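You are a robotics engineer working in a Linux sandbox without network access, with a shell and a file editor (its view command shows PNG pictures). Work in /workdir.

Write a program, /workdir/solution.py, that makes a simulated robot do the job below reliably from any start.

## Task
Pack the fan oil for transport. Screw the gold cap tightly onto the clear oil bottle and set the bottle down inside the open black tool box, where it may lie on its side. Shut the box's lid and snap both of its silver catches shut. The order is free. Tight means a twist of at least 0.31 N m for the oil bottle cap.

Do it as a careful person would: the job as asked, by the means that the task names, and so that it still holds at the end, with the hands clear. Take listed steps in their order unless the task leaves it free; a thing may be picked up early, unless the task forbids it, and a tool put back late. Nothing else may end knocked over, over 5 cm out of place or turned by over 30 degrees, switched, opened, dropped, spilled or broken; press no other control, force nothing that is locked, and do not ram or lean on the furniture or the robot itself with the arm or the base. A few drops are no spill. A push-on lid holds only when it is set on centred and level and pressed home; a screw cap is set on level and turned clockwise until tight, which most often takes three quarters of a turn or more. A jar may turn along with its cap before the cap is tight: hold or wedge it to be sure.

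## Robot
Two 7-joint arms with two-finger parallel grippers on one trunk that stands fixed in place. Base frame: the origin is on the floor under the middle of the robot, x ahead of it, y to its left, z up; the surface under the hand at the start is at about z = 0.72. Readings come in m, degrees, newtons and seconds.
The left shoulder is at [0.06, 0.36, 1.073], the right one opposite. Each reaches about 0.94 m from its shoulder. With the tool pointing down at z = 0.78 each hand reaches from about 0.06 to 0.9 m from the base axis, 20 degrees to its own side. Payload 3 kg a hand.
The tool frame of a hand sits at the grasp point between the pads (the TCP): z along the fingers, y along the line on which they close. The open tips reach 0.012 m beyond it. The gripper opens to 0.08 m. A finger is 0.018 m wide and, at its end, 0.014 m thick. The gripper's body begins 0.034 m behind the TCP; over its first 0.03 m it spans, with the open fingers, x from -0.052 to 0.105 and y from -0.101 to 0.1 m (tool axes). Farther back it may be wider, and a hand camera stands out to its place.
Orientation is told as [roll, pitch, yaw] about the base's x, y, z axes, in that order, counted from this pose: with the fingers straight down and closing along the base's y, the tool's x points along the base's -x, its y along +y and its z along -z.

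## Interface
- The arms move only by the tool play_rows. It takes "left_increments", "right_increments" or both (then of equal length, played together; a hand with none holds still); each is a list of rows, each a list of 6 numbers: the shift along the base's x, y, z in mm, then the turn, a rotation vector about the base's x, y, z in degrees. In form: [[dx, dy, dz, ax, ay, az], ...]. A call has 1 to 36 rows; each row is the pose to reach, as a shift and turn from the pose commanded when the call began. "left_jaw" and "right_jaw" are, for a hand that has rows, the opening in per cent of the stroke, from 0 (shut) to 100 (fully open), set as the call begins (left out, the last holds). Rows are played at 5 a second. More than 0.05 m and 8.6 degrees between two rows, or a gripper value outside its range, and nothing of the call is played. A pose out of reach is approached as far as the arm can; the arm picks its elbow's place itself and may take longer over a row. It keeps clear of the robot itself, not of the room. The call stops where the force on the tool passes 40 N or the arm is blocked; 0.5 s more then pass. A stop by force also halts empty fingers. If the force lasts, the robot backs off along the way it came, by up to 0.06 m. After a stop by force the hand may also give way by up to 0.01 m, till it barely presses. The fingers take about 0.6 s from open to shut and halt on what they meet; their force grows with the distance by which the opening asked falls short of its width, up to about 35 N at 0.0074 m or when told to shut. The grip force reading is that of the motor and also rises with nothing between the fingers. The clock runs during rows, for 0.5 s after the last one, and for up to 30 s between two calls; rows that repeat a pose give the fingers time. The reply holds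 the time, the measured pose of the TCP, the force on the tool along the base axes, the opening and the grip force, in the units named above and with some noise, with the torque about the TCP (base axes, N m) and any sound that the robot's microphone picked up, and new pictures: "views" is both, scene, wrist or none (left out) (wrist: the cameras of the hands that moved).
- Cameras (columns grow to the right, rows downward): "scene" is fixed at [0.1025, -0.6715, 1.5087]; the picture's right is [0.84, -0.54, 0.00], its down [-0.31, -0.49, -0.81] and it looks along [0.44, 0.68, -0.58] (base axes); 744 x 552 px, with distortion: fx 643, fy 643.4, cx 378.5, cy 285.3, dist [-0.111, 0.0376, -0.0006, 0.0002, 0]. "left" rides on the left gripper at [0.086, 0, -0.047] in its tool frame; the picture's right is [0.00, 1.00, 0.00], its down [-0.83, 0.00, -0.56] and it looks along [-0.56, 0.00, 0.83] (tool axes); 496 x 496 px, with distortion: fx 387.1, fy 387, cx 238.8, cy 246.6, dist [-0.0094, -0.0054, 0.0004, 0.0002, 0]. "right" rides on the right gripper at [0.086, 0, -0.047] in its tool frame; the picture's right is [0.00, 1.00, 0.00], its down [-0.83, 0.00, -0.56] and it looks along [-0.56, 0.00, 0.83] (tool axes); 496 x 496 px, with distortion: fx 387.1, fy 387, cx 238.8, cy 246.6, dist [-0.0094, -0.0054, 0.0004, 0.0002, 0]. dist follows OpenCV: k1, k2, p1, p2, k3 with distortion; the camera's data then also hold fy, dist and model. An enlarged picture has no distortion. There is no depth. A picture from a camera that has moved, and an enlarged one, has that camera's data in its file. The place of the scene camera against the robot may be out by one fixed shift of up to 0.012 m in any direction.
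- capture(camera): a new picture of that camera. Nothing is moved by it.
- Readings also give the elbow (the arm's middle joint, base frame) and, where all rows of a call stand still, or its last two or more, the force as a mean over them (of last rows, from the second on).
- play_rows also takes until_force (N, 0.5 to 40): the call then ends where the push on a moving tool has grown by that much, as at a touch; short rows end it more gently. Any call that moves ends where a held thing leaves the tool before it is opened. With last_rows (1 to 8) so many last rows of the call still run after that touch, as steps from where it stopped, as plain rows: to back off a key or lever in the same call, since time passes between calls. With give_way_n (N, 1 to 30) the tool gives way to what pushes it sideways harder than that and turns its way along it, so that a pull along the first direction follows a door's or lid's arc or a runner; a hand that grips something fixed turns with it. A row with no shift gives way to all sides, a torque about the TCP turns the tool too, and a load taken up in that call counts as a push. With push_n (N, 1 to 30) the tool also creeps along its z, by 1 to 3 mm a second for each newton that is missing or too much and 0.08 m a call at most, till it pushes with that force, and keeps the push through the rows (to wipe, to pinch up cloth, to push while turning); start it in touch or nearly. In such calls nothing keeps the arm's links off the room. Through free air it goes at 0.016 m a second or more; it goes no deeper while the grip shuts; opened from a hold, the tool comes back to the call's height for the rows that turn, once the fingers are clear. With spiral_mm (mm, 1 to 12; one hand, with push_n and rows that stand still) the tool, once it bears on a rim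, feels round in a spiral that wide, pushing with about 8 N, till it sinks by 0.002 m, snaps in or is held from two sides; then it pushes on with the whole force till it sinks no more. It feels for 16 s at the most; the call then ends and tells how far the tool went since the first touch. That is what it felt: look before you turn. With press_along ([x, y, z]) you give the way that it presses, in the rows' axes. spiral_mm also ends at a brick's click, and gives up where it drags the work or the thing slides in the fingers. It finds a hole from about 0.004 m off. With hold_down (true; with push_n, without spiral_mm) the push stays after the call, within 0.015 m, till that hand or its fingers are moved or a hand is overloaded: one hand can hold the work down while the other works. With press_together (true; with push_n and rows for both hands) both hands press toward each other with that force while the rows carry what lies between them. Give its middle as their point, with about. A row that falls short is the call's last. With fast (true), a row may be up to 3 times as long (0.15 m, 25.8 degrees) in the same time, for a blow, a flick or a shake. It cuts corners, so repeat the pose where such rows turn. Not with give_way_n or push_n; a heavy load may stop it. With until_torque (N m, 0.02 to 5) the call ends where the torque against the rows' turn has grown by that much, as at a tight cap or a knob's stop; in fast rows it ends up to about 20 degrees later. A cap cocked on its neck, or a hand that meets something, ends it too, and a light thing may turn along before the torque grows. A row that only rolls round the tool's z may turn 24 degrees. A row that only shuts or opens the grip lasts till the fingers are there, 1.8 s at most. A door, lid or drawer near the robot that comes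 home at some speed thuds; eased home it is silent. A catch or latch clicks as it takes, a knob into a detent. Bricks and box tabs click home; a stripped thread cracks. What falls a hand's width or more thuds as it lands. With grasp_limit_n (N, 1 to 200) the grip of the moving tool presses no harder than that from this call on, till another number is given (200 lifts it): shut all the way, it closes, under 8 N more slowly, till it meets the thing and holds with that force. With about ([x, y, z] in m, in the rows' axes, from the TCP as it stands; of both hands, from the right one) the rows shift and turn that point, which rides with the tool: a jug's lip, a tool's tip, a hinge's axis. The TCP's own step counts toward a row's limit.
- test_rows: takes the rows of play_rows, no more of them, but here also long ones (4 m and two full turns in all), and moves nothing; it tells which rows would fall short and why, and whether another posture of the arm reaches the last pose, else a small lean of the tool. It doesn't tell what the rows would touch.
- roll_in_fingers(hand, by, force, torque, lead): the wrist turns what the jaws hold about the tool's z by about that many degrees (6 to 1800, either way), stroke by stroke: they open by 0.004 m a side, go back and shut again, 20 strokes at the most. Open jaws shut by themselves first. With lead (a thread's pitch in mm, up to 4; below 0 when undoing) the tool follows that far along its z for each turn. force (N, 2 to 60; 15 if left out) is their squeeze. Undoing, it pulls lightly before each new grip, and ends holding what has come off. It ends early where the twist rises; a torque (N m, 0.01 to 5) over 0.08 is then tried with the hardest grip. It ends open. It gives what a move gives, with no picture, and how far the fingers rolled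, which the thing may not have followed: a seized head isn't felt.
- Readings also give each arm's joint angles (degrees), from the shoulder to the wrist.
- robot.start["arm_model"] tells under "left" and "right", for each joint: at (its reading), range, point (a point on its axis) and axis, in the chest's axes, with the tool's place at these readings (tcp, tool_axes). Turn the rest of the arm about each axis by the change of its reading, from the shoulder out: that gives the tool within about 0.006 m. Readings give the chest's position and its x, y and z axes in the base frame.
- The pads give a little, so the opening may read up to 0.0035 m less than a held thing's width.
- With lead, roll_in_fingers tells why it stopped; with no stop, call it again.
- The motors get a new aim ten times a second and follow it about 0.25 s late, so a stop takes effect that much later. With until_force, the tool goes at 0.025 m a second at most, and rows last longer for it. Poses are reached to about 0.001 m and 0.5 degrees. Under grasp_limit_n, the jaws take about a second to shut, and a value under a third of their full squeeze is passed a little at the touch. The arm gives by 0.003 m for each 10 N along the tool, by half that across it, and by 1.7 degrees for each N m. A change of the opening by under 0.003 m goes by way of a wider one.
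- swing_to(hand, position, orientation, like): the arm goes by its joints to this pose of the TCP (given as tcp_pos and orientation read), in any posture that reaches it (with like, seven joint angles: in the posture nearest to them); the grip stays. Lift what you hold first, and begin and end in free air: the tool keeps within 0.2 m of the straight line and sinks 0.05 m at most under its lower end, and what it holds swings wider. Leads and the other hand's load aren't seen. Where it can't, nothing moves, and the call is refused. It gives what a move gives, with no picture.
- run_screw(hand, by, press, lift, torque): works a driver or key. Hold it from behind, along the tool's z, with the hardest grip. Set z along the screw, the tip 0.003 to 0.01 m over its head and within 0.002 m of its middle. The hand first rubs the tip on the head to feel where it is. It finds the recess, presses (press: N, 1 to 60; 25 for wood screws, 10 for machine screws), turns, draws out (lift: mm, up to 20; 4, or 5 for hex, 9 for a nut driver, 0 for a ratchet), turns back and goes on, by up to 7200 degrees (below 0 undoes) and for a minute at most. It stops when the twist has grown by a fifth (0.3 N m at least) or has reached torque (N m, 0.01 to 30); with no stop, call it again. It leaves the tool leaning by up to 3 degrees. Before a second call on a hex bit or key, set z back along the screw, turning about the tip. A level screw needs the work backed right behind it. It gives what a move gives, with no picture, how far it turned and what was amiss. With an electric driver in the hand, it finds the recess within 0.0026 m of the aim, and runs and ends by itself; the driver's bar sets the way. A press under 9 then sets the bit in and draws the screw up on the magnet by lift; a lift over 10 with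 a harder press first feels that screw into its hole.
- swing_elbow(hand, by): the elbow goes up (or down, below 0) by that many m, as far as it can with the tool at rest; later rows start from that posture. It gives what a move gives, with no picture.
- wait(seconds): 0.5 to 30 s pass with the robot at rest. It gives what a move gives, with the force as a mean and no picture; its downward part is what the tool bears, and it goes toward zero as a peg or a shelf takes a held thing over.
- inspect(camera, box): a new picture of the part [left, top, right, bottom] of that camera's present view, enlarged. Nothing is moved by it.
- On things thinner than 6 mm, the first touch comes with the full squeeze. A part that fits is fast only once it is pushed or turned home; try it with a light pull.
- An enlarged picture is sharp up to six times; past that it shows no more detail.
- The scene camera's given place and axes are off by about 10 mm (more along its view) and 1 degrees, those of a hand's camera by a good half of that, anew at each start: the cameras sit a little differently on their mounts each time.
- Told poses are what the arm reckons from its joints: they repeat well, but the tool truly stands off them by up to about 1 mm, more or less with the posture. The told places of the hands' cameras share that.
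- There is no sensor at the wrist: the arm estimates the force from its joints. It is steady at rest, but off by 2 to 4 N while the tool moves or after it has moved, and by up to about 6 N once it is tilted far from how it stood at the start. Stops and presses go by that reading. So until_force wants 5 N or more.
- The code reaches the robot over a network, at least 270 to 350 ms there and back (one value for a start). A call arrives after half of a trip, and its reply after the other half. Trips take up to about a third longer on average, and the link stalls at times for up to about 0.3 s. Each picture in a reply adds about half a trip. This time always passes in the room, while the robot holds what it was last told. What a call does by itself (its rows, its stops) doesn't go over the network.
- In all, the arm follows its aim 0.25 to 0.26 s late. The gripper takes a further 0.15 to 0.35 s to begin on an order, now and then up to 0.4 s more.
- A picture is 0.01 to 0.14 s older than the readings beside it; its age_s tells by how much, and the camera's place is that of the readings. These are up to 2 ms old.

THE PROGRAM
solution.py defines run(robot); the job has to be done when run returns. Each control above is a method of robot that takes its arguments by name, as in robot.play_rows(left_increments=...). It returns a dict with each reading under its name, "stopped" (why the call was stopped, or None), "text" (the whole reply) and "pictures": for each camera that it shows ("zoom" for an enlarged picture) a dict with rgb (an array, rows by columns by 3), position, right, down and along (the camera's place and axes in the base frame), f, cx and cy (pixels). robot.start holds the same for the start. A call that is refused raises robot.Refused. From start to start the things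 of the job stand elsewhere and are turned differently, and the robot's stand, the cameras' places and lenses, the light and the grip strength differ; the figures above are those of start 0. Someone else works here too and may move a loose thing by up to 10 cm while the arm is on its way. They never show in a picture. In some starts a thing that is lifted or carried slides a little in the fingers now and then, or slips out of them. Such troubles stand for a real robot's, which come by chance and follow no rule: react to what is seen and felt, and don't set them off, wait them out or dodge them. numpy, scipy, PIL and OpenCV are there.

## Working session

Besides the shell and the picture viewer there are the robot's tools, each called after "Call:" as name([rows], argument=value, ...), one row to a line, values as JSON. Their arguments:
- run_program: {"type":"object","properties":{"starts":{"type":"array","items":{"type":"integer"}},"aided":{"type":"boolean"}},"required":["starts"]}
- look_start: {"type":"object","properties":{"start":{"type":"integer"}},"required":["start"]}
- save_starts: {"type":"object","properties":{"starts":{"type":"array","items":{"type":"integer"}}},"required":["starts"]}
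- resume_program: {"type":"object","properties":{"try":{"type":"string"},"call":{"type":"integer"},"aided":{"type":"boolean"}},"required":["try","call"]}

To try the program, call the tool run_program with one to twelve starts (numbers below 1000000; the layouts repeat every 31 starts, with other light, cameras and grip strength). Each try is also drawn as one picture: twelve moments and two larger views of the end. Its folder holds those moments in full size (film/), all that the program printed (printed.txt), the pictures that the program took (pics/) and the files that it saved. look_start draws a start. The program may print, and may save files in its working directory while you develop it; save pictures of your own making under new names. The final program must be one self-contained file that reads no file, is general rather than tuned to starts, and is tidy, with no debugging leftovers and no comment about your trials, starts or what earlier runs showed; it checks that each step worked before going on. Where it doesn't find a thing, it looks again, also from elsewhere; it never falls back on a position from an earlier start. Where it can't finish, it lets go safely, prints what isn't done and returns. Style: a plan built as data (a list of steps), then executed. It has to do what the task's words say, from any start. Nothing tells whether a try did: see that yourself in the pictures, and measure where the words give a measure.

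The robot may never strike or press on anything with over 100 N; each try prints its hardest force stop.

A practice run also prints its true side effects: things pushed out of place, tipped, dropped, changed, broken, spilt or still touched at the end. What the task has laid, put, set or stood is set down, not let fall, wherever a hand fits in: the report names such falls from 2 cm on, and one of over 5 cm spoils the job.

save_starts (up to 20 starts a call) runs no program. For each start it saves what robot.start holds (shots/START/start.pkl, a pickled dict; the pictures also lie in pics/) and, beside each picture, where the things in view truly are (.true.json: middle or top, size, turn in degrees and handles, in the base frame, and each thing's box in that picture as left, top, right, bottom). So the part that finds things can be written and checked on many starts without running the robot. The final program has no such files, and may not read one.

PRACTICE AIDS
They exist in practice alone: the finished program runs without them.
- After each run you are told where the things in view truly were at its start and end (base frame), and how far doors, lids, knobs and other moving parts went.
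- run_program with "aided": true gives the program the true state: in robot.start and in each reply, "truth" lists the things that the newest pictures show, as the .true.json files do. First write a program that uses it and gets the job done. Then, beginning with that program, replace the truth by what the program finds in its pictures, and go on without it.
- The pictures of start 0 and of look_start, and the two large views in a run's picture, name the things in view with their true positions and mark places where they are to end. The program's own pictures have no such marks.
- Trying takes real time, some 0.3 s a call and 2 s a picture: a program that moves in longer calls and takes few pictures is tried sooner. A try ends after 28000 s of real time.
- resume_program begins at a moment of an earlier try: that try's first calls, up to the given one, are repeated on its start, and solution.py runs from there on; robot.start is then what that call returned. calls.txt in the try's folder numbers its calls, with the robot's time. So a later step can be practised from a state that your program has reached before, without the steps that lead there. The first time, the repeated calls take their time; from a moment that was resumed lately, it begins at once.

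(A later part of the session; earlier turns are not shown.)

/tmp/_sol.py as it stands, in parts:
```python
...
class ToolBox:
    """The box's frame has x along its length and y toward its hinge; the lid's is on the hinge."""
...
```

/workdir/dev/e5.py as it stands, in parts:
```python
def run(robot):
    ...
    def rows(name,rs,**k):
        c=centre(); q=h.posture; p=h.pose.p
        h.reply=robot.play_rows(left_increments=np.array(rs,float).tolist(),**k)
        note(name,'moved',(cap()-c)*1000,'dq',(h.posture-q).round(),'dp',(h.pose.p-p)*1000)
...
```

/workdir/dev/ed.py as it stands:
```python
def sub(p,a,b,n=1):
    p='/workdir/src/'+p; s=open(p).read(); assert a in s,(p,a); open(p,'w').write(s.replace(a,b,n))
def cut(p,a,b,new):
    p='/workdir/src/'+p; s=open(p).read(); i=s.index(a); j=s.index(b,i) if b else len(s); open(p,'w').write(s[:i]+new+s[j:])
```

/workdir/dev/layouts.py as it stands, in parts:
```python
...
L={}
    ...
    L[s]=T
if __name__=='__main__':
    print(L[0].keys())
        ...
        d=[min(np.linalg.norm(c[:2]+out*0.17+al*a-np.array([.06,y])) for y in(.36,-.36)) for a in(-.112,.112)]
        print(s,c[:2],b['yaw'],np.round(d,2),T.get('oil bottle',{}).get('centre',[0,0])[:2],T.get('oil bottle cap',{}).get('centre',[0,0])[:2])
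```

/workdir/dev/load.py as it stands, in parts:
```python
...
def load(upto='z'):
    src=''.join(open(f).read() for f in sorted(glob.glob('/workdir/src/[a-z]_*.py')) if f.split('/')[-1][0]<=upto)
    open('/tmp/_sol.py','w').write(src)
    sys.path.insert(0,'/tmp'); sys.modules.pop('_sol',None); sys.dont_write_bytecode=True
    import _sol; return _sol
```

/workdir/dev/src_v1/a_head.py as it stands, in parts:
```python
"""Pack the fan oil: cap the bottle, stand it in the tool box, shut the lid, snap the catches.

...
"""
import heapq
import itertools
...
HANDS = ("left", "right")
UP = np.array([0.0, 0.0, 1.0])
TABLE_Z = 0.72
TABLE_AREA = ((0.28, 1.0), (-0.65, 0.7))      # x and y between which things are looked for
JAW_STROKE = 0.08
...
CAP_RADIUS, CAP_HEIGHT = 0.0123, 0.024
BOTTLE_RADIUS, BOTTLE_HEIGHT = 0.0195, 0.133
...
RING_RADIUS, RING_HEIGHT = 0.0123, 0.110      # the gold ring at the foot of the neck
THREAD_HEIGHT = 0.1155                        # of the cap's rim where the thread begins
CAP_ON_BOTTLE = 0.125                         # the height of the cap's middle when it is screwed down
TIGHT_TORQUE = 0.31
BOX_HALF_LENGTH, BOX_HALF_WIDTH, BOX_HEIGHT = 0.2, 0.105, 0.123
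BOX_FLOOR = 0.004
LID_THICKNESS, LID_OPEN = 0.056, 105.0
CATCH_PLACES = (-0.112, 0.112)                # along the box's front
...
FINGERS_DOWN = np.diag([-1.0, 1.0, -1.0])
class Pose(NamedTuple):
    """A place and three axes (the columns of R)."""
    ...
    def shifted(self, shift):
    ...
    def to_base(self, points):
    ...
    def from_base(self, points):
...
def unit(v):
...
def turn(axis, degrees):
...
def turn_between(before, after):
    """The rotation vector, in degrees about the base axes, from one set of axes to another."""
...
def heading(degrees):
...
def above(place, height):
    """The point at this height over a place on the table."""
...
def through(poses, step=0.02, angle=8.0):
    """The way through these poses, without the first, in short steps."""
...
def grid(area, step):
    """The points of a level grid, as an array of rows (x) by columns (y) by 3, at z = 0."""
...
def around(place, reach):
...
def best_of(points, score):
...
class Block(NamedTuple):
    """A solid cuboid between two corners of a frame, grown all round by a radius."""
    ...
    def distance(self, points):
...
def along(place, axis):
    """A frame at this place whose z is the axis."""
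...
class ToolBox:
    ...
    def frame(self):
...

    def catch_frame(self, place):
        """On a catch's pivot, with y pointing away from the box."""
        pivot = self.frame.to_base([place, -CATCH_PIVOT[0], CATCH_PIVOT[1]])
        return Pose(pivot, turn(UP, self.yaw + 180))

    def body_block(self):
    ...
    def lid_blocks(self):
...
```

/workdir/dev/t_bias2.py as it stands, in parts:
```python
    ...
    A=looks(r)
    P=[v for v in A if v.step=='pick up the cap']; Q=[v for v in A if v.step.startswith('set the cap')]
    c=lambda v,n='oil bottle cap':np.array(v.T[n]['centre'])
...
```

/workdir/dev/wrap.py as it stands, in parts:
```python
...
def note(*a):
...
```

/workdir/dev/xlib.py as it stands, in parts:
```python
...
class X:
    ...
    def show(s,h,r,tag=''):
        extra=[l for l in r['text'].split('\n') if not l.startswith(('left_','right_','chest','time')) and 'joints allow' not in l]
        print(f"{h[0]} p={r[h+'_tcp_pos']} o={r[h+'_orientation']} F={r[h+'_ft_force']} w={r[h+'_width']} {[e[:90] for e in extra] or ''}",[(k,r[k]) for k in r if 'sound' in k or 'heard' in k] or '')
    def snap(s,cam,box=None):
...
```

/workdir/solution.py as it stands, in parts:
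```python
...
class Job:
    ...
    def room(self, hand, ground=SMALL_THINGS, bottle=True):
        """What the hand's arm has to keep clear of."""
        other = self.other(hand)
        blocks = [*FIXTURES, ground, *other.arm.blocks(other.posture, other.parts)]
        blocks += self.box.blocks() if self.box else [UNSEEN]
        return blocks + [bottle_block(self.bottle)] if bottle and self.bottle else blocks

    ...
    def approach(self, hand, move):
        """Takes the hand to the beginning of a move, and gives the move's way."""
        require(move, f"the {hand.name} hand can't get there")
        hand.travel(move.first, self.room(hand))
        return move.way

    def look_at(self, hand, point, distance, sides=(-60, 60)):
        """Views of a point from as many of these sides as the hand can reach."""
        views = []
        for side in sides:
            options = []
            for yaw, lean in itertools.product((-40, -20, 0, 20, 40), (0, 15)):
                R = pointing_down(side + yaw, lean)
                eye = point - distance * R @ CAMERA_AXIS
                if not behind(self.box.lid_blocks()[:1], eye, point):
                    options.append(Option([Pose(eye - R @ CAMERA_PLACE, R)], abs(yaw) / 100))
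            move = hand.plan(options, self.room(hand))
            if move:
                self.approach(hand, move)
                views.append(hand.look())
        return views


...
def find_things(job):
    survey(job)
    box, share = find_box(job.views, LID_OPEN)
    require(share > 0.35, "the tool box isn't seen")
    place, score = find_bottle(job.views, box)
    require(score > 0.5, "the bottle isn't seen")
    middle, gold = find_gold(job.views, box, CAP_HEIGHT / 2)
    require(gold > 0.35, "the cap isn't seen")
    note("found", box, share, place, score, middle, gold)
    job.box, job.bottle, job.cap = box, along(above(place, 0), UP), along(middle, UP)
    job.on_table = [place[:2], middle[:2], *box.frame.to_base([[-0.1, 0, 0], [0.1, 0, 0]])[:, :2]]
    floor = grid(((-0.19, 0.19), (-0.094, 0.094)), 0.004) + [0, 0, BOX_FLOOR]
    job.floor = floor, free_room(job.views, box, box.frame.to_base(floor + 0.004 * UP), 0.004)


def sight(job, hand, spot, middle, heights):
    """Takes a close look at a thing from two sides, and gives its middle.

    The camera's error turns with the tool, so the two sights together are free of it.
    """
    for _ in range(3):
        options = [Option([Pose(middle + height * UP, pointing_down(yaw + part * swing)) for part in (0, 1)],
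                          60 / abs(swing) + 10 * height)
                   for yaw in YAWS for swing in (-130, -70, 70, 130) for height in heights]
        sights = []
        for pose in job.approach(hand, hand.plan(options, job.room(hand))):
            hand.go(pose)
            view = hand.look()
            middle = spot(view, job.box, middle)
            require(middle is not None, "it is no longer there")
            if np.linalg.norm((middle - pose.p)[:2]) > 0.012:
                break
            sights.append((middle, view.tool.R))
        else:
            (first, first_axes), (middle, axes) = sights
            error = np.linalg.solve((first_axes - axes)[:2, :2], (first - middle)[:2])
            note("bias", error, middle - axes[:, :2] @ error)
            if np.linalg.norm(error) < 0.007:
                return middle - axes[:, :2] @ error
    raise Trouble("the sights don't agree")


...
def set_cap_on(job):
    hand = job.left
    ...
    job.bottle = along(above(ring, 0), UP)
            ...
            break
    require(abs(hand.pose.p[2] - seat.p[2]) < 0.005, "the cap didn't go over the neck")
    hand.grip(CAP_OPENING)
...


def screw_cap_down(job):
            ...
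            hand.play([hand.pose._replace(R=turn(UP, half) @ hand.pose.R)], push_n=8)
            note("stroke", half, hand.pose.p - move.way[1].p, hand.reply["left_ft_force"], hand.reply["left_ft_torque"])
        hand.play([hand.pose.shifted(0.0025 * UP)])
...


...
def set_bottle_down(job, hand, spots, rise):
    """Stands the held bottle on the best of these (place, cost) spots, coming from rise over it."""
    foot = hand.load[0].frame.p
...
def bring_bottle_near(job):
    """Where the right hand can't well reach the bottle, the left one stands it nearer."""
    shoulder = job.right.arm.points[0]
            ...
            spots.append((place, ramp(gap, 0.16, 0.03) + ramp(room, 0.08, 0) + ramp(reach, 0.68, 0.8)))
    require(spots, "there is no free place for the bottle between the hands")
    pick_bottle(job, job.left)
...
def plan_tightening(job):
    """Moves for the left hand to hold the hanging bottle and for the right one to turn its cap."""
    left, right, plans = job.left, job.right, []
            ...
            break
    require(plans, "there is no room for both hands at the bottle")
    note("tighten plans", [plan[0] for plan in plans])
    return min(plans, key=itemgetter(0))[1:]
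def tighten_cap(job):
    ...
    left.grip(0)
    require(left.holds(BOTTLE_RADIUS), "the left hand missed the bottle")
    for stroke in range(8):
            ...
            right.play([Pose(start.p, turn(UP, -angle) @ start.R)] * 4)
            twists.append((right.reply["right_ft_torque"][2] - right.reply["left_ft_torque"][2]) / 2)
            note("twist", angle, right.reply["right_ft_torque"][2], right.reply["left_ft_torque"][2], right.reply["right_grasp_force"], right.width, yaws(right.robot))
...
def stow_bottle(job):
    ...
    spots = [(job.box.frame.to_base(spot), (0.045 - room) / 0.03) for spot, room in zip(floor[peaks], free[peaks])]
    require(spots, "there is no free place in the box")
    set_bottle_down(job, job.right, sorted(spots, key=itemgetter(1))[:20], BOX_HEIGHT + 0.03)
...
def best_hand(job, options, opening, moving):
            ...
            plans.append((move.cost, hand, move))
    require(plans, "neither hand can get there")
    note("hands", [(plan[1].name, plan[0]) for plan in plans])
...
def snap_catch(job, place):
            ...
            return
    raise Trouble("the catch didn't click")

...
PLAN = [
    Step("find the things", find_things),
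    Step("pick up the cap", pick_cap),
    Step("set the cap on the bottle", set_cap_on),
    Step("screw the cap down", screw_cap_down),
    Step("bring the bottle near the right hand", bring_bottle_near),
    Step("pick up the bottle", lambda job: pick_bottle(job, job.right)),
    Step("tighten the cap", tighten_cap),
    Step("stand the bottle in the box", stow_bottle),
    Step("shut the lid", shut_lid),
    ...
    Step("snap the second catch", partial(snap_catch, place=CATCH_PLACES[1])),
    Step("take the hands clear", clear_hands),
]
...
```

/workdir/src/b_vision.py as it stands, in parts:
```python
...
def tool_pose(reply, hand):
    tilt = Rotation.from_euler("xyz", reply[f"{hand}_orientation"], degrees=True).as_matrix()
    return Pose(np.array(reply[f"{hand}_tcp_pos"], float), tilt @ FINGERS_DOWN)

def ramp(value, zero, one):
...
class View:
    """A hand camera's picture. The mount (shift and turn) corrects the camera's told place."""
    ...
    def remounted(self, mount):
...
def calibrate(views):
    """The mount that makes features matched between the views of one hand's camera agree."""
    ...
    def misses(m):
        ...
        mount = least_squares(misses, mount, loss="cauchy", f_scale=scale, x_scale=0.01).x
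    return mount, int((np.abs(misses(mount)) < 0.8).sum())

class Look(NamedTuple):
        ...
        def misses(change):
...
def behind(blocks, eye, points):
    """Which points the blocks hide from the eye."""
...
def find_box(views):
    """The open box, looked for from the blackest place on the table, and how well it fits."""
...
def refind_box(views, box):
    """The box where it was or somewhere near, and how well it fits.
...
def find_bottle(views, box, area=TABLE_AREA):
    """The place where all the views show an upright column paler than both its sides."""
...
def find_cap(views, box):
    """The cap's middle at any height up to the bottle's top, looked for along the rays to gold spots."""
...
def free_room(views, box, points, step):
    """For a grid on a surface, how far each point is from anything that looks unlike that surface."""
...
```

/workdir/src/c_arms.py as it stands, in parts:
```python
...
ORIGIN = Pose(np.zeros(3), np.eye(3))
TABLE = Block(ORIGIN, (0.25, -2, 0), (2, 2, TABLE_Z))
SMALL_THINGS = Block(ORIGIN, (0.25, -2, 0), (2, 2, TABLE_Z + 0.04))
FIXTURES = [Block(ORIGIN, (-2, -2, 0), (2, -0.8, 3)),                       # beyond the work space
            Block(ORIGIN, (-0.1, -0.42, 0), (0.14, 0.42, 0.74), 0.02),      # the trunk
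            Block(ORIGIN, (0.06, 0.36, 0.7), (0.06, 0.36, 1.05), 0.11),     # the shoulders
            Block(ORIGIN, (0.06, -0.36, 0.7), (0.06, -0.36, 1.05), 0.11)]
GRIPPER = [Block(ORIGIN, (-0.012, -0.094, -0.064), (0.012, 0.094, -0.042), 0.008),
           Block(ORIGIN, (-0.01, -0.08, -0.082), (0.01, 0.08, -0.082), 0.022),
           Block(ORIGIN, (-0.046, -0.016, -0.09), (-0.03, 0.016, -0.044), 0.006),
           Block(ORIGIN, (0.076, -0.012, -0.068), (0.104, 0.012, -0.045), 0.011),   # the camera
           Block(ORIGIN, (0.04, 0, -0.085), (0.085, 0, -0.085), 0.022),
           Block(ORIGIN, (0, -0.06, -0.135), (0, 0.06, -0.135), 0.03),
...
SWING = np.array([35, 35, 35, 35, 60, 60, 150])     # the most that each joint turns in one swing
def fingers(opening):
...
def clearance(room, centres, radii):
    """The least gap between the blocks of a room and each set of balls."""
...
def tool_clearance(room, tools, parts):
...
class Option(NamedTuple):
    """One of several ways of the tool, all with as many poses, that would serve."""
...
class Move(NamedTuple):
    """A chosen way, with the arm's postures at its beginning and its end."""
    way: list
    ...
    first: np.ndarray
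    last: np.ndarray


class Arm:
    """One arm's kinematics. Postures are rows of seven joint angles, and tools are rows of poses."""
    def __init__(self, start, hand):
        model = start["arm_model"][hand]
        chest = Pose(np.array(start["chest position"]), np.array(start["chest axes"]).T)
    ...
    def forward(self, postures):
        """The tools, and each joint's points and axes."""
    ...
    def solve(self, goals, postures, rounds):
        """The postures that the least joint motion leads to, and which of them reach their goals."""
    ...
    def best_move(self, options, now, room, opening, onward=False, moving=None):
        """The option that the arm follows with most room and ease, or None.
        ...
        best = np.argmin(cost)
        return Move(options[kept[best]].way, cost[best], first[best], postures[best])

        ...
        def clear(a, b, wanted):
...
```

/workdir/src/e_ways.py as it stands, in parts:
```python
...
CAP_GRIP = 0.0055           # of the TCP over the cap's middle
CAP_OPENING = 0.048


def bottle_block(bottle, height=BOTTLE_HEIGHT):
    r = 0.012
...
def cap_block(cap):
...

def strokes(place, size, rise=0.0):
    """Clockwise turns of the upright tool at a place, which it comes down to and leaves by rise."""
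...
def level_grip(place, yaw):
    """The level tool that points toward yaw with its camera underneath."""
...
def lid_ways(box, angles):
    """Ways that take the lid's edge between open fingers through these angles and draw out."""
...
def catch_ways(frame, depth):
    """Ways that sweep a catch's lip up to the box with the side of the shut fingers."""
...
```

```bash
cd /workdir && cat > src/d_hand.py <<'E'
# ---------------------------------------------------------------- moving a hand

class Trouble(Exception):
    """A step's check failed."""


def require(condition, otherwise):
    if not condition:
        raise Trouble(otherwise)


class Hand:
    """One arm with its gripper and camera."""

    def __init__(self, robot, name):
        self.robot, self.name, self.reply = robot, name, robot.start
        self.arm = Arm(robot.start, name)
        self.side = np.sign(self.arm.points[0][1])
        self.mount = np.zeros(6)
        self.load = None        # the cap, or the bottle held by its cap, as a block in the tool's frame
        self.taken_at = None    # the tool's pose where it took the load
        self.variety = 0.0      # grows with each trouble, so that other ways get their turn
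        self.chance = np.random.default_rng(0)
        parked = Pose(np.array([0.42, 0.42 * self.side, 1.25]), pointing_down(0))
        self.home = self.plan([Option([parked])], FIXTURES).first

    @property
    def pose(self):
        return tool_pose(self.reply, self.name)

    @property
    def posture(self):
        return np.array(self.reply[f"{self.name}_joint angles"])

    @property
    def width(self):
        return self.reply[f"{self.name}_width"]

    @property
    def parts(self):
        return GRIPPER + fingers(self.width) + ([self.load] if self.load else [])

    def holds(self, radius):
        return -0.004 < self.width - 2 * radius < 0.002

    def look(self):
        picture = self.robot.capture(camera=self.name)["pictures"][self.name]
        return View(picture, self.pose, self.width, self.mount)

    def plan(self, options, room, opening=None, **more):
        options = [Option(way, cost + self.variety * self.chance.random()) for way, cost in options]
        return self.arm.best_move(options, self.posture, room, self.width if opening is None else opening, **more)

    def take_in(self, reply):
        """Keeps a call's readings. Tells whether the call ran without a stop."""
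        self.reply = reply
        if self.load and (not self.holds(CAP_RADIUS) or "left the tool" in str(reply["stopped"])):
            self.load = None
            raise Trouble(f"the {self.name} hand lost what it held")
        return not reply["stopped"]

    def play(self, way, step=0.02, angle=7.0, **settings):
        """Moves the tool through the poses. Tells whether it went all the way without a stop."""
        poses = through([self.pose, *way], step, angle)
        while poses:
            start, part, poses = self.pose, poses[:36], poses[36:]
            rows = [np.r_[1000 * (pose.p - start.p), turn_between(start.R, pose.R)].tolist() for pose in part]
            if not self.take_in(self.robot.play_rows(**{f"{self.name}_increments": rows}, **settings)):
                return False
        return True

    def go(self, *way, **settings):
        """Moves the tool through free air."""
        arrived = self.play(way, **settings) and np.linalg.norm(self.pose.p - way[-1].p) < 0.005
        require(arrived, f"the {self.name} hand fell short ({self.reply['stopped'] or 'out of reach'})")

    def settle(self, pose, within=0.0003):
        """Moves the tool to a pose as exactly as it will go."""
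        for _ in range(4):
            self.go(pose)
            if np.linalg.norm((self.pose.p - pose.p)[:2]) < within:
                break

    def touch(self, pose):
        """Moves the tool gently toward a pose. Tells whether something stopped it.

        The force reading can jump in free air, so a stop counts only if a second push gets no farther.
        """
        for _ in range(6):
            before = self.pose.p
            if self.play([pose], step=0.004, until_force=6):
                return False
            if np.linalg.norm(self.pose.p - before) < 0.002:
                break
        return True

    def grip(self, opening):
        if opening:
            self.load = None
        self.play([self.pose] * 2, **{f"{self.name}_jaw": 100 * opening / JAW_STROKE})

    def travel(self, posture, room):
        """Swings the arm to a posture, round what is in the room."""
        route = self.arm.route(self.posture, posture, self.home, room, self.parts)
        require(route, f"the {self.name} arm has no clear way")
        for before, after in zip(route, route[1:]):
            swings = int(np.ceil(np.max(np.abs(after - before) / SWING)))
            for like in np.linspace(before, after, swings + 1)[1:]:
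                tool = self.arm.forward(like[None])[0].rows(0)
                with warnings.catch_warnings():
                    warnings.simplefilter("ignore")     # a level tool has more than one set of angles
                    angles = Rotation.from_matrix(tool.R @ FINGERS_DOWN).as_euler("xyz", degrees=True)
                reply = self.robot.swing_to(hand=self.name, position=tool.p.tolist(),
                                            orientation=angles.tolist(), like=like.tolist())
                require(self.take_in(reply), f"the {self.name} arm was stopped on its way")


E
cat > src/f_job.py <<'E'
# ---------------------------------------------------------------- what is known

CAPPED = "the cap is set on the bottle"
SCREWED = "the cap is screwed down"
TIGHT = "the cap is tight"
STOWED = "the bottle is in the box"
SHUT = "the lid is shut"
SNAPPED = ("the left catch is shut", "the right catch is shut")

UNSEEN = Block(ORIGIN, (0.25, -2, 0), (2, 2, 1.08))     # all that may stand on the table
CAMERA_PLACE, CAMERA_AXIS = np.array([0.086, 0, -0.047]), np.array([-0.56, 0, 0.83])


class Job:
    """The two hands, what they have found out, and what they have done."""

    def __init__(self, robot):
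        self.hands = self.left, self.right = [Hand(robot, name) for name in HANDS]
        self.done = set()
        self.surveys = 0
        self.views = []             # of the last survey
        self.on_table = []          # places where things were seen to stand
        self.box = None
        self.bottle = None          # its foot and axis, while it is out of the hands
        self.cap = None             # its middle and axis, while it lies loose

    def mark(self, fact, true):
        self.done = self.done | {fact} if true else self.done - {fact}

    def other(self, hand):
        return self.right if hand is self.left else self.left

    def room(self, hand, ground=SMALL_THINGS, bottle=True):
        """What the hand's arm has to keep clear of."""
        other = self.other(hand)
        blocks = [*FIXTURES, ground, *other.arm.blocks(other.posture, other.parts)]
        blocks += self.box.blocks() if self.box else [UNSEEN]
        return blocks + [bottle_block(self.bottle)] if bottle and self.bottle else blocks

    def astray(self, place):
        """How far a place lies outside the part of the table that is known to be there."""
        known = cv2.convexHull(np.array(self.on_table, np.float32)[:, :2].copy())
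        return max(-cv2.pointPolygonTest(known, place[:2].tolist(), True), 0.0)

    def park(self, *hands):
        for hand in hands:
            if np.abs(hand.posture - hand.home).max() > 3:
                hand.travel(hand.home, self.room(hand))

    def lanes(self, hand, goal):
        """For each of a few heights, the best clear way for the tool's load to a goal, with its cost."""
        start, room = hand.pose, self.room(hand)
        hanging = start.p[2] - start.to_base(hand.load.frame.p)[2]
        corners = self.box.frame.to_base([[x, y, 0] for x in (-0.25, 0.25) for y in (-0.2, 0.08, 0.26)])
        for level in {max(TABLE_Z + hanging + height, goal[2]) for height in (0.06, 0.15, 0.19, 0.37)}:
            lanes = []
            for first, second in itertools.product([start.p, *corners], [goal, *corners]):
                places = np.array([(x, y, level) for x, y, _ in (start.p, first, second, goal)])
                length = np.linalg.norm(np.diff(places, axis=0), axis=1).sum()
                lanes.append((places, 10 * (level - hanging - TABLE_Z) * (0.2 + length)
                              + 10 * max(map(self.astray, places))))
            for places, cost in sorted(lanes, key=itemgetter(1)):
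                points = np.vstack(np.linspace(places[:-1], places[1:], 25))
                if tool_clearance(room, Pose(points, start.R[None]), [hand.load]).min() > 0.015:
                    yield np.array([start.p, *places, goal]), cost
                    break

    def approach(self, hand, move):
        """Takes the hand to the beginning of a move, and gives the move's way.

        A load is carried slowly, as low as it can be, and over the table.
        """
        require(move, f"the {hand.name} hand can't get there")
        goal = move.way[0]
        if hand.load:
            options = [Option(turning_along(places, hand.pose.R, goal.R, turns), cost + abs(turns))
                       for places, cost in self.lanes(hand, goal.p) for turns in (-1, 0, 1)]
            carry = hand.plan(options, self.room(hand, TABLE), onward=True)
            note("carry", len(options), carry and (carry.cost, max(pose.p[2] for pose in carry.way), np.round(carry.last - move.first)))
            if carry:
                hand.go(*carry.way[1:])
                note("carried", np.round(hand.posture - move.first))
                if hand.plan([Option(move.way)], move.room, onward=True):
                    return move.way
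        hand.travel(move.first, self.room(hand))
        return move.way

    def look_at(self, hand, point, distance, sides=(-60, 60)):
        """Views of a point from as many of these sides as the hand can reach."""
        views = []
        for side in sides:
            options = []
            for yaw, lean in itertools.product((-40, -20, 0, 20, 40), (0, 15)):
                R = pointing_down(side + yaw, lean)
                eye = point - distance * R @ CAMERA_AXIS
                if not behind(self.box.lid_blocks()[:1], eye, point):
                    options.append(Option([Pose(eye - R @ CAMERA_PLACE, R)], abs(yaw) / 100))
            move = hand.plan(options, self.room(hand))
            if move:
                self.approach(hand, move)
                views.append(hand.look())
        return views


# ---------------------------------------------------------------- steps: looking

SURVEY = ((0.50, 0.45, -65, 0), (0.56, 0.22, 0, 28), (0.50, 0.02, 60, 0), (0.37, 0.22, 0, 0))
SURVEY_SHIFTS = ((0, 0, 0), (0.06, 0.08, -25), (0.03, -0.08, 25))


def survey(job):
    """Looks over the table with both hand cameras, each time from somewhat different places."""
    ahead, aside, turned = SURVEY_SHIFTS[job.surveys % len(SURVEY_SHIFTS)]
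    job.views, job.surveys = [], job.surveys + 1
    for hand in job.hands:
        views = [hand.look()]
        for x, y, yaw, lean in SURVEY:
            pose = Pose(np.array([x + ahead, hand.side * (y + aside) - 0.03, 1.24]),
                        pointing_down(hand.side * (yaw + turned), lean))
            job.approach(hand, hand.plan([Option([pose])], job.room(hand)))
            views.append(hand.look())
        job.park(hand)
        if not hand.mount.any():
            hand.mount = calibrate(views)
        job.views += [view.remounted(hand.mount) for view in views]


def locate_box(job, views):
    fits = [refind_box(views, replace(job.box, lid=lid)) for lid in (0, LID_OPEN)] if job.box else [find_box(views)]
    box, share = max(fits, key=itemgetter(1))
    note("box", box, [fit[1] for fit in fits])
    require(share > 0.42, "the tool box isn't seen")
    job.box = box
    job.on_table += list(box.frame.to_base([[x, y, 0] for x in (-0.18, 0.18) for y in (-0.09, 0.09)]))
    job.mark(SHUT, box.lid == 0)


def find_things(job):
    survey(job)
    locate_box(job, job.views)
    job.bottle = job.cap = None
    if SHUT in job.done:
        return
    middle, gold = find_cap(job.views, job.box)
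    place, pale = find_bottle(job.views, job.box)
    note("found", middle, gold, place, pale)
    require(gold > 0.45, "the cap isn't seen")
    high = middle[2] > TABLE_Z + CAP_ON_BOTTLE - 0.015
    loose = not high and pale > 0.6
    job.mark(CAPPED, not loose)
    job.mark(STOWED, TIGHT in job.done and job.box.holds(middle))
    if loose:
        job.done -= {SCREWED, TIGHT, STOWED}
        job.bottle, job.cap = along(above(place, 0), UP), along(above(middle, CAP_HEIGHT / 2), UP)
    elif high:
        job.bottle = job.box.standing(middle)
    elif STOWED not in job.done:
        job.look_at(job.left if middle[1] > 0 else job.right, middle, 0.28)
        raise Trouble("the bottle is lying")
    job.on_table += [thing.p for thing in (job.bottle, job.cap) if thing]


def sight(job, hand, spot, middle, heights=(0.07,)):
    """Takes a close look at a thing from two sides, and gives its middle.

    The camera's error turns with the tool, so the two sights together are free of it.
    """
    for _ in range(3):
        options = [Option([Pose(middle + height * UP, pointing_down(yaw + part * swing)) for part in (0, 1)],
                          60 / abs(swing) + 10 * height)
                   for yaw in YAWS for swing in (-130, -70, 70, 130) for height in heights]
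        sights = []
        for pose in job.approach(hand, hand.plan(options, job.room(hand))):
            hand.go(pose)
            view = hand.look()
            middle = spot(view, job.box, middle)
            require(middle is not None, "it is no longer there")
            if np.linalg.norm((middle - pose.p)[:2]) > 0.012:
                break
            sights.append((middle, view.tool.R))
        else:
            (first, first_axes), (middle, axes) = sights
            error = np.linalg.solve((first_axes - axes)[:2, :2], (first - middle)[:2])
            note("bias", error, middle - axes[:, :2] @ error)
            if np.linalg.norm(error) < 0.007:
                return middle - axes[:, :2] @ error
    raise Trouble("the sights don't agree")


def sight_capped_bottle(job, hand):
    """Gives the middle of the cap on the standing bottle."""
    job.park(job.other(hand))
    middle = sight(job, hand, spot_cap, job.bottle.p + CAP_ON_BOTTLE * UP, (0.07, 0.13, 0.2))
    job.bottle = job.box.standing(middle)
    return middle


def look_at_box(job):
    job.park(job.left)
    views = job.look_at(job.right, job.box.frame.to_base([0, 0, 0.19]), 0.42)
    locate_box(job, views)
    return views


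# ---------------------------------------------------------------- steps: the cap

def take(job, hand, options, room):
    """Goes down the first leg of the best option and shuts the fingers on the cap. Gives the way."""
    hand.grip(CAP_OPENING)
    way = over, grip, *_ = job.approach(hand, hand.plan(options, room))
    hand.go(grip.shifted(0.03 * unit(over.p - grip.p)))
    require(not hand.touch(grip), "the fingers met something")
    hand.settle(grip)
    hand.grip(0)
    note("take", hand.pose.p - grip.p, hand.width)
    require(hand.holds(CAP_RADIUS), "the fingers missed the cap")
    return way


def pick_cap(job):
    hand = job.left
    hand.grip(CAP_OPENING)
    middle = sight(job, hand, spot_cap, job.cap.p, (0.07, 0.11, 0.15))
    grips = [(Pose(middle + CAP_GRIP * UP, pointing_down(yaw, lean)), lean)
             for yaw in YAWS for lean in (-20, -10, 0, 12, 24, 34)]
    take(job, hand, [Option([grip.shifted(0.06 * UP), grip], abs(lean) / 40) for grip, lean in grips],
         job.room(hand, TABLE))
    tool = hand.taken_at = hand.pose
    hand.load, job.cap = cap_block(along(tool.from_base(middle) * [1, 0, 1], UP @ tool.R)), None
    hand.look()


def feel_for_neck(hand, seat):
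    """Dabs the held cap down wherever the neck most likely is, until it goes over the neck."""
    places = grid(around(seat.p, 0.005), 0.0002) + seat.p * UP
    likely = np.exp(-np.linalg.norm(places - seat.p, axis=-1) / 0.0015)
    for _ in range(30):
        place, _ = best_of(places, ndimage.uniform_filter(likely, 7))
        hand.settle(Pose(place + 0.025 * UP, seat.R), within=0.0006)
        hand.play([hand.pose.shifted(-0.033 * UP)], step=0.003, until_force=6)
        note("seat", hand.pose.p - seat.p)
        if hand.pose.p[2] - seat.p[2] < 0.009:
            return hand.pose.p[2] - seat.p[2] > -0.005
        likely *= ramp(np.linalg.norm((places - hand.pose.p)[..., :2], axis=-1), 0.0005, 0.0011)
        hand.play([hand.pose.shifted(0.006 * UP)])
    return False


def set_cap_on(job):
    hand = job.left
    ring = sight(job, hand, spot_ring, above(job.bottle.p, RING_HEIGHT))
    job.bottle = job.box.standing(ring)
    held = hand.load.frame
    lean = np.degrees(np.arctan2(held.R[0, 2], -held.R[2, 2]))
    seats = [Pose(above(ring, THREAD_HEIGHT + CAP_HEIGHT / 2) - R @ held.p, R)
             for R in (pointing_down(yaw, lean) for yaw in YAWS)]
    options = [Option([seat.shifted(0.045 * UP), seat]) for seat in seats]
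    over, seat = job.approach(hand, hand.plan(options, job.room(hand, bottle=False), CAP_OPENING))
    hand.look()
    require(feel_for_neck(hand, seat), "the cap didn't go over the neck")
    hand.grip(CAP_OPENING)
    hand.go(over)
    job.done.add(CAPPED)


def screw_cap_down(job):
    """Turns the cap, pressing lightly, through the three quarters of a turn that its thread takes."""
    hand, turned = job.left, 0
    while turned < 270:
        place = sight_capped_bottle(job, hand) + 0.008 * UP
        options = [option for size in (280, 140, 95, 60) for option in strokes(place, size, 0.04)]
        _, start, halfway, *_ = take(job, hand, options, job.room(hand, bottle=False))
        half = turn_between(start.R, halfway.R)[2]
        for _ in range(2):
            hand.play([hand.pose._replace(R=turn(UP, half) @ hand.pose.R)], push_n=8)
            note("stroke", half, hand.pose.p - start.p)
        hand.play([hand.pose.shifted(0.0025 * UP)])
        hand.grip(CAP_OPENING)
        hand.go(hand.pose.shifted(0.05 * UP))
        turned -= 2 * half
    job.done.add(SCREWED)


# ---------------------------------------------------------------- steps: the bottle

def pick_bottle(job, hand):
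    middle = sight_capped_bottle(job, hand)
    options = [Option([Pose(middle + (CAP_GRIP + rise) * UP, pointing_down(yaw)) for rise in (0.05, 0)])
               for yaw in YAWS]
    take(job, hand, options, job.room(hand, bottle=False))
    hand.taken_at = hand.pose
    hand.load, job.bottle = bottle_block(along([0, 0, CAP_ON_BOTTLE + CAP_GRIP], -UP)), None
    hand.look()


def set_down(job, hand, options):
    """Lowers the load along the best of the options until it bears, and lets go. Gives its pose."""
    over, down = job.approach(hand, hand.plan(options, job.room(hand, TABLE), CAP_OPENING))
    hand.look()
    hand.go(down.shifted(0.03 * UP))
    require(hand.touch(down.shifted(-0.012 * UP)), "nothing bears the load")
    note("down", hand.pose.p - down.p)
    thing = hand.pose @ hand.load.frame
    hand.play([hand.pose.shifted(0.0005 * UP)])
    hand.grip(CAP_OPENING)
    hand.go(down.shifted(0.06 * UP))
    hand.look()
    return thing


def stand_bottle(job, hand, spots, rise):
    """Stands the held bottle on the best of these (place, cost) spots, coming from rise over it."""
    options = [Option([Pose(spot - R @ hand.load.frame.p + height * UP, R) for height in (rise, 0)], cost)
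               for spot, cost in sorted(spots, key=itemgetter(1))[:16] for R in map(pointing_down, YAWS)]
    job.bottle = job.box.standing(set_down(job, hand, options).p)


def bring_bottle_near(job):
    """Where the right hand can't well reach the bottle, the left one stands it nearer."""
    shoulder = job.right.arm.points[0]
    if np.linalg.norm((job.bottle.p - shoulder)[:2]) < 0.77:
        return
    places = grid(TABLE_AREA, 0.01) + above((0, 0), 0)
    free = free_room(job.views, job.box, places + 0.005 * UP, 0.01)
    spots = []
    for place, room in zip(places[::2, ::2].reshape(-1, 3), free[::2, ::2].ravel()):
        reach = np.linalg.norm((place - shoulder)[:2])
        if room > 0.035 and reach < 0.765 and job.astray(place) < 0.01:
            gap = clearance(job.box.blocks(), place + np.outer([0.1, 0.2, 0.3], UP), 0)
            if gap > 0.03:
                spots.append((place, ramp(gap, 0.16, 0.03) + ramp(room, 0.08, 0) + ramp(reach, 0.68, 0.8)))
    require(spots, "there is no free place for the bottle between the hands")
    pick_bottle(job, job.left)
    stand_bottle(job, job.left, spots, 0.06)


def plan_tightening(job):
    """Moves for the left hand to hold the hanging bottle and for the right one to turn its cap."""
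    left, right, plans = job.left, job.right, []
    here = right.pose.p
    places = [above(place, height) for place in grid(around(here, 0.21), 0.07).reshape(-1, 3)
              for height in (0.17, 0.26)]
    costs = [3 * np.linalg.norm(place - here) + 5 * (place - here)[2] + 10 * job.astray(place) for place in places]
    fixed = [*FIXTURES, SMALL_THINGS, *job.box.blocks()]
    for cost, place in sorted(zip(costs, places), key=itemgetter(0)):
        hold = left.plan([Option([level_grip(place - back * heading(yaw), yaw) for back in (0.11, 0)])
                          for yaw in YAWS], fixed, JAW_STROKE)
        twist = hold and right.plan(strokes(place + (CAP_ON_BOTTLE + CAP_GRIP - BODY_GRIP) * UP, TWIST_STROKE),
                                    fixed + left.arm.blocks(hold.last, GRIPPER), CAP_OPENING)
        if twist:
            plans.append((hold.cost + twist.cost + cost, hold, twist))
        if len(plans) > 5:
            break
    require(plans, "there is no room for both hands at the bottle")
    note("tighten plans", [plan[0] for plan in plans])
    return min(plans, key=itemgetter(0))[1:]


def twist_cap(hand, start):
    """Turns the cap bit by bit until it is well tight. Gives the most twist that both arms felt twice running."""
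    twists, felt = [], 0.0
    for angle in range(0, TWIST_STROKE + 1, 6):
        hand.play([Pose(start.p, turn(UP, -angle) @ start.R)] * 4)
        twists.append((hand.reply["right_ft_torque"][2] - hand.reply["left_ft_torque"][2]) / 2)
        felt = max(felt, min(twists[-2:]) - twists[0])
        if felt > 1.45 * TIGHT_TORQUE:
            break
    note("twists", np.round(np.array(twists) - twists[0], 2))
    hand.play([Pose(start.p, turn(UP, 2) @ hand.pose.R)] * 2)
    return felt


def tighten_cap(job):
    left, right = job.hands
    hold, twist = plan_tightening(job)
    start, *_ = job.approach(right, twist)
    left.grip(JAW_STROKE)
    back, grip = job.approach(left, hold)
    left.look()
    right.go(start)
    right.look()
    left.go(grip)
    left.grip(0)
    require(left.holds(BOTTLE_RADIUS), "the left hand missed the bottle")
    for _ in range(8):
        felt = twist_cap(right, start)
        if felt > 1.15 * TIGHT_TORQUE:
            print(f"The cap took a twist of {felt:.2f} N m.")
            job.done.add(TIGHT)
            break
        bottle = right.load
        right.grip(0.036)
        right.go(start, angle=20)
        right.grip(0)
        right.load = bottle
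    left.grip(JAW_STROKE)
    left.go(back)
    left.look()
    job.park(left)
    require(TIGHT in job.done, "the cap doesn't get tight")


def stow_bottle(job):
    floor = job.box.frame.to_base(grid(((-0.19, 0.19), (-0.094, 0.094)), 0.004) + BOX_FLOOR * UP)
    free = free_room(job.views, job.box, floor + 0.004 * UP, 0.004)
    peaks = (free > 0.028) & (free == ndimage.maximum_filter(free, 7))
    spots = [(spot, (0.045 - room) / 0.03 + np.linalg.norm(spot - job.right.pose.p))
             for spot, room in zip(floor[peaks], free[peaks])]
    require(spots, "there is no free place in the box")
    stand_bottle(job, job.right, spots, BOX_HEIGHT + 0.025)
    middle, gold = find_cap([job.right.look(), *look_at_box(job)], job.box)
    note("stowed", job.box.frame.from_base(job.bottle.p), job.box.frame.from_base(middle), gold)
    require(gold > 0.45 and job.box.holds(middle), "the bottle isn't seen in the box")
    job.done.add(STOWED)


# ---------------------------------------------------------------- steps: the box

def best_hand(job, options, opening, moving):
    """Brings up the hand that does one of the options best once the other is parked. Gives it and its way."""
    plans = []
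    for hand in job.hands:
        other = job.other(hand)
        room = [*FIXTURES, SMALL_THINGS, *other.arm.blocks(other.home, other.parts)]
        move = hand.plan(options, room, opening, moving=moving)
        if move:
            plans.append((move.cost, hand, move))
    require(plans, "neither hand can get there")
    note("hands", [(plan[1].name, plan[0]) for plan in plans])
    _, hand, move = min(plans, key=itemgetter(0))
    job.park(job.other(hand))
    hand.grip(opening)
    return hand, job.approach(hand, move)


def shut_lid(job):
    angles = np.linspace(LID_OPEN, 10, 12)
    moving = [replace(job.box, lid=angle).blocks() for angle in (angles[0], *angles, angles[-1])]
    hand, way = best_hand(job, lid_ways(job.box, angles), JAW_STROKE, moving)
    hand.look()
    hand.go(way[1], step=0.012)
    hand.go(*way[2:-1], angle=5)
    hand.look()
    hand.go(way[-1], step=0.006)
    job.box = replace(job.box, lid=0)
    look_at_box(job)
    require(SHUT in job.done, "the lid is still open")


def snap_catch(job, index):
    solid = [job.box.body_block(), *job.box.lid_blocks()]
    for depth in (0.014, 0.011):
        options = catch_ways(job.box.catch_frame(CATCH_PLACES[index]), depth)
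        hand, way = best_hand(job, options, 0, [solid] * len(options[0].way))
        hand.look()
        hand.go(way[1])
        hand.play(way[2:], step=0.005)
        heard = hand.reply.get("heard")
        note("catch", heard, hand.reply["stopped"])
        hand.look()
        if "click" in str(heard):
            return job.done.add(SNAPPED[index])
    raise Trouble("the catch didn't click")


def free_hands(job):
    """Puts back what the hands hold, and takes them clear."""
    for hand in job.hands:
        with contextlib.suppress(Trouble):
            hand.play([hand.pose])
        if hand.load:
            set_down(job, hand, [Option([hand.taken_at.shifted(0.06 * UP), hand.taken_at])])
        elif hand.pose.p[2] < UNSEEN.high[2]:
            hand.grip(min(hand.width + 0.024, JAW_STROKE))
            hand.play([hand.pose.shifted(-0.07 * hand.pose.R[:, 2])], step=0.01)
        job.park(hand)


# ---------------------------------------------------------------- the plan

class Step(NamedTuple):
    name: str
    action: Callable
    serves: str = ""        # the step is left out once this holds


PLAN = [
    Step("free the hands", free_hands),
    Step("find the things", find_things),
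    Step("pick up the cap", pick_cap, CAPPED),
    Step("set the cap on the bottle", set_cap_on, CAPPED),
    Step("screw the cap down", screw_cap_down, SCREWED),
    Step("bring the bottle near the right hand", bring_bottle_near, STOWED),
    Step("pick up the bottle", lambda job: pick_bottle(job, job.right), STOWED),
    Step("tighten the cap", tighten_cap, TIGHT),
    Step("stand the bottle in the box", stow_bottle, STOWED),
    Step("shut the lid", shut_lid, SHUT),
    Step("snap the left catch", partial(snap_catch, index=0), SNAPPED[0]),
    Step("snap the right catch", partial(snap_catch, index=1), SNAPPED[1]),
    Step("check the box", look_at_box),
    Step("take the hands clear", free_hands),
]
TRIES = 2


def run(robot):
    """Takes the steps in turn. After a trouble it begins again, leaving out what is done."""
    job, steps, troubles = Job(robot), list(PLAN), []
    while steps:
        step = steps.pop(0)
        try:
            if step.serves not in job.done:
                note("STEP", step.name)
                step.action(job)
        except (Trouble, robot.Refused) as trouble:
            print(f"Couldn't {step.name}: {trouble}")
            note("TROUBLE", trouble)
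            troubles.append(step)
            steps = list(PLAN) if troubles.count(step) < TRIES else []
            for hand in job.hands:
                hand.variety = 0.3 * troubles.count(step)
E
cd dev && python3 - <<'E'
from ed import *
sub('a_head.py','import heapq','import contextlib\nimport heapq')
sub('a_head.py','''    def catch_frame(self, place):''','''    def holds(self, point):
        return self.body_block().distance(above(point, BOX_HEIGHT / 2)) < -0.008

    def standing(self, place):
        """The pose of a bottle that stands at this place, in the box or on the table."""
        return along(above(place, BOX_FLOOR * self.holds(place)), UP)

    def catch_frame(self, place):''')
sub('b_vision.py','    return mount, int((np.abs(misses(mount)) < 0.8).sum())','    return mount')
sub('c_arms.py','''    """A chosen way, with the arm's postures at its beginning and its end."""''','''    """A chosen way, with the arm's postures at its beginning and its end, and the room that it fits."""''')
sub('c_arms.py','    last: np.ndarray\n','    last: np.ndarray\n    room: list\n')
sub('c_arms.py','first[best], postures[best])','first[best], postures[best], room)')
sub('e_ways.py','CAP_OPENING = 0.048\n','CAP_OPENING = 0.048\nBODY_GRIP = 0.068           # of the TCP over the bottle\'s foot\nTWIST_STROKE = 108\n')
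sub('e_ways.py','def strokes(','''def turning_along(places, before, after, turns):
    """A way through the places on which the tool turns evenly between two sets of axes, and whole turns more."""
    places = np.vstack([np.linspace(a, b, 3, endpoint=False) for a, b in zip(places, places[1:])] + [places[-1]])
    gone = np.r_[0, np.cumsum(np.linalg.norm(np.diff(places, axis=0), axis=1) + 0.001)]
    twist = turn_between(before, after)
    return [Pose(place, turn(UP, 360 * turns * part) @ turn(twist, np.linalg.norm(twist) * part) @ before)
            for place, part in zip(places, gone / gone[-1])]


def strokes(''')
E
cd .. && ./build.sh
```

```text
1634 solution.py
```

```bash
cd /workdir/dev && cat > fake.py <<'E'
"""Kinematic stand-in: checks planning and control flow only (vision replaced by the truth)."""
import os; os.environ['OMP_NUM_THREADS']=os.environ['OPENBLAS_NUM_THREADS']='1'
import glob,sys,types,pickle,time,io,contextlib,traceback
import numpy as np
from layouts import L
from dataclasses import replace
from scipy.spatial.transform import Rotation as Rot
import warnings; warnings.simplefilter('ignore')
S=types.ModuleType('_sol'); sys.modules['_sol']=S
src=''.join(open(f).read() for f in sorted(glob.glob('/workdir/src/[a-z]_*.py'))); fn=f'/tmp/_fake{os.getpid()}.py'; open(fn,'w').write(src)
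exec(compile(src,fn,'exec'),S.__dict__)
np.set_printoptions(precision=3,suppress=True,linewidth=200)
class Fake:
    class Refused(Exception): pass
    def __init__(s,n):
        s.start=pickle.load(open(f'/workdir/shots/{n}/start.pkl','rb')); T=L[n]; b=T['tool box']; c=b.get('top',b.get('centre'))
        s.box=S.ToolBox(c[0],c[1],b['yaw']); s.bottle=S.along(S.above(T['oil bottle']['centre'],0),S.UP)
        s.cap=S.along(S.above(T.get('oil bottle cap',{}).get('centre',(0.57,0.27)),0.012),S.UP); s.on=False
        s.arm={h:S.Arm(s.start,h) for h in S.HANDS}
        for h,a in s.arm.items(): a.low,a.high=np.array(s.start['arm_model'][h]['range'],float).T
        s.q={h:np.array(s.start[h+'_joint angles']) for h in S.HANDS}; s.w={h:0.08 for h in S.HANDS}; s.held=None; s.n=0; s.hi=0; s.swung=0
    def tool(s,h): return s.arm[h].forward(s.q[h][None])[0].rows(0)
    def reply(s,**k):
        r=dict(stopped=None,text='',time=0); s.n+=1
        for h in S.HANDS:
            t=s.tool(h); r.update({h+'_tcp_pos':t.p,h+'_orientation':Rot.from_matrix(t.R@S.FINGERS_DOWN).as_euler('xyz',degrees=True),h+'_width':s.w[h],h+'_joint angles':s.q[h],h+'_ft_force':[0,0,0],h+'_ft_torque':[0,0,0.2*s.n*(h=='right')]})
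        r.update(k); return r
    def follow(s):
        if s.held:
            s.cap=s.tool(s.held[0])@s.held[1]
            if s.on: s.bottle=s.cap.shifted(-0.125*s.cap.R[:,2]); s.hi=max(s.hi,s.bottle.p[2]-0.72)
    def swing_to(s,hand,position,orientation,like):
        s.q[hand]=np.array(like); s.follow(); s.swung+=bool(s.held and s.held[0]==hand); return s.reply()
    def wait(s,seconds): return s.reply()
    def play_rows(s,until_force=None,**k):
        h='left' if 'left_increments' in k else 'right'; t=s.tool(h)
        if h+'_jaw' in k:
            s.w[h]=k[h+'_jaw']*0.0008
            if s.w[h]==0:
                if np.linalg.norm(t.p-s.cap.p)<0.014: s.w[h]=0.024; s.held=h,S.Pose(t.from_base(s.cap.p),t.R.T@s.cap.R)
                elif S.bottle_block(s.bottle).distance(t.p)<0: s.w[h]=0.038
            elif s.held and s.held[0]==h:
                s.held=None
                if s.cap.p[2]>0.83: s.on=True; s.cap=s.bottle.shifted(0.125*S.UP)
        for row in k[h+'_increments']:
            g=S.Pose(t.p+np.array(row[:3])/1000-0.0015*S.UP*('push_n' in k),Rot.from_rotvec(row[3:],degrees=True).as_matrix()@t.R); z=s.cap.p[2]
            s.q[h]=s.arm[h].solve(S.Pose(g.p[None],g.R[None]),s.q[h][None],5)[0][0]; s.follow()
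            if until_force and s.held and row[2]<0:
                low=(0.845+0.004*s.box.holds(s.cap.p) if s.cap.R[2,2]>0.7 else 0.7395) if s.on else 0.8475 if np.linalg.norm((s.cap.p-s.bottle.p)[:2])<0.01 else 0.732
                if s.cap.p[2]<low:
                    g=g.shifted((low-s.cap.p[2])*S.UP); s.q[h]=s.arm[h].solve(S.Pose(g.p[None],g.R[None]),s.q[h][None],5)[0][0]; s.follow()
                    return s.reply(stopped='force')
        if s.w[h]>0.07 and not s.held and s.box.lid_blocks()[0].distance(t.p)<0.01: s.box=replace(s.box,lid=0)
        return s.reply(heard='click' if s.w[h]==0 else None)
def trial(n,setup=None,verbose=False):
    R=Fake(n); notes=[]
    if setup: setup(R)
    S.note=lambda *a:notes.append(a)
    S.Hand.look=lambda self:types.SimpleNamespace(tool=self.pose,remounted=lambda m:None)
    S.calibrate=lambda v:np.ones(6)*1e-9
    S.find_box=lambda v:(R.box,1); S.refind_box=lambda v,b:(R.box,1)
    S.find_cap=lambda v,b:(R.cap.p,1); S.find_bottle=lambda v,b,*a:(R.bottle.p*[1,1,0],float(R.bottle.R[2,2]>0.9))
    S.spot_cap=lambda v,b,m:np.r_[R.cap.p[:2],m[2]]; S.spot_ring=lambda v,b,m:S.above(R.bottle.p,0.11)
    def free(views,box,pts,step):
        if step<0.005: return 0.04-np.min([np.linalg.norm((box.frame.from_base(pts)-[x,y,0])[...,:2],axis=-1) for x,y in((0,-0.06),(-0.02,0.05))],0)
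        return np.minimum(np.linalg.norm((pts-R.bottle.p)[...,:2],axis=-1)-0.03,0.07)
    S.free_room=free
    if 'patch' in globals(): patch(R)
    out=io.StringIO(); t=time.time()
    with contextlib.redirect_stdout(out):
        try: S.run(R)
        except Exception: print(traceback.format_exc()[-900:])
    msg=[l for l in out.getvalue().splitlines() if not l.startswith('The cap took')]
    f=lambda k:[a for a in notes if a[0]==k]
    print(n,'calls',R.n,'cpu %.0f'%(time.time()-t),'hi %.2f'%R.hi,'swung',R.swung,'carry',[round(float(a[2][0]),1) if a[2] else None for a in f('carry')],*msg,flush=True)
    if verbose:
        for a in notes: print('   ',*a)
if __name__=='__main__':
    for n in sys.argv[1:]:
        if n!='-v': trial(int(n),verbose='-v' in sys.argv)
E
python3 fake.py 0 -v
```

```text
0 calls 149 cpu 93 hi 0.15 swung 0 carry [0.9, 0.4, 0.3, 0.2, 0.9]
    STEP free the hands
    STEP find the things
    box ToolBox(x=0.593, y=-0.162, yaw=-82.0, lid=105.0) [1]
    found [0.57  0.27  0.732] 1 [0.566 0.371 0.   ] 1.0
    STEP pick up the cap
    bias [-0.  0.] [0.57  0.27  0.732]
    take [-0. -0. -0.] 0.024
    STEP set the cap on the bottle
    carry 9 (np.float64(0.8542605328376723), np.float64(0.8999999999999999), array([ 24.,   1., -24.,  -0.,   7.,   0.,  -5.]))
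    carried [ 24.   1. -24.  -0.   7.   0.  -5.]
    bias [-0. -0.] [0.566 0.371 0.83 ]
    carry 9 (np.float64(0.3697027571608192), np.float64(0.9000000000000272), array([ 11.,   0., -11.,  -0.,   3.,   0.,  -2.]))
    carried [ 11.   0. -11.  -0.   3.   0.  -2.]
    seat [-0. -0.  0.]
    STEP screw the cap down
    bias [0. 0.] [0.566 0.371 0.845]
    take [-0.  0.  0.] 0.024
    stroke -140.00000000000003 [ 0.    -0.    -0.002]
    stroke -140.00000000000003 [ 0.    -0.    -0.003]
    STEP bring the bottle near the right hand
    bias [ 0. -0.] [0.566 0.371 0.845]
    take [ 0. -0.  0.] 0.024
    carry 12 (np.float64(0.2696321176055507), np.float64(0.9105000000000001), array([-10.,   0.,  10.,  -0.,  -2.,   0.,   1.]))
    carried [-10.   0.  10.  -0.  -2.   0.   1.]
    down [-0.     0.     0.001]
    STEP pick up the bottle
    bias [-0.  0.] [0.52  0.19  0.845]
    take [ 0. -0.  0.] 0.024
    STEP tighten the cap
    tighten plans [np.float64(1.8611860053556484), np.float64(1.9606978686892393), np.float64(1.9690068219384957), np.float64(2.060883954468608), np.float64(2.1637726576454877), np.float64(2.175140207999353)]
    carry 12 (np.float64(0.23496242757236097), np.float64(0.9525), array([ 2.,  0., -2., -0.,  2.,  0., -1.]))
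    carried [ 2.  0. -3. -0.  2.  0. -1.]
    twists [0.  0.1 0.2 0.3 0.4 0.5 0.6]
    STEP stand the bottle in the box
    carry 9 (np.float64(0.9028094851184657), np.float64(1.0025), array([ 34.,  -0., -34.,  -0.,  -2.,   0.,   1.]))
    carried [ 34.  -0. -34.  -0.  -2.   0.   1.]
    down [-0.  0. -0.]
    box ToolBox(x=0.593, y=-0.162, yaw=-82.0, lid=105.0) [1, 1]
    stowed [-0.002 -0.062  0.004] [-0.002 -0.062  0.129] 1
    STEP shut the lid
    hands [('left', np.float64(0.24873610083724737))]
    box ToolBox(x=0.593, y=-0.162, yaw=-82.0, lid=0) [1, 1]
    STEP snap the left catch
    hands [('left', np.float64(0.771768656075185)), ('right', np.float64(0.9371774013430397))]
    catch click None
    STEP snap the right catch
    hands [('left', np.float64(0.6704044652437829)), ('right', np.float64(1.672645351073145))]
    catch click None
    STEP check the box
    box ToolBox(x=0.593, y=-0.162, yaw=-82.0, lid=0) [1, 1]
    STEP take the hands clear
```

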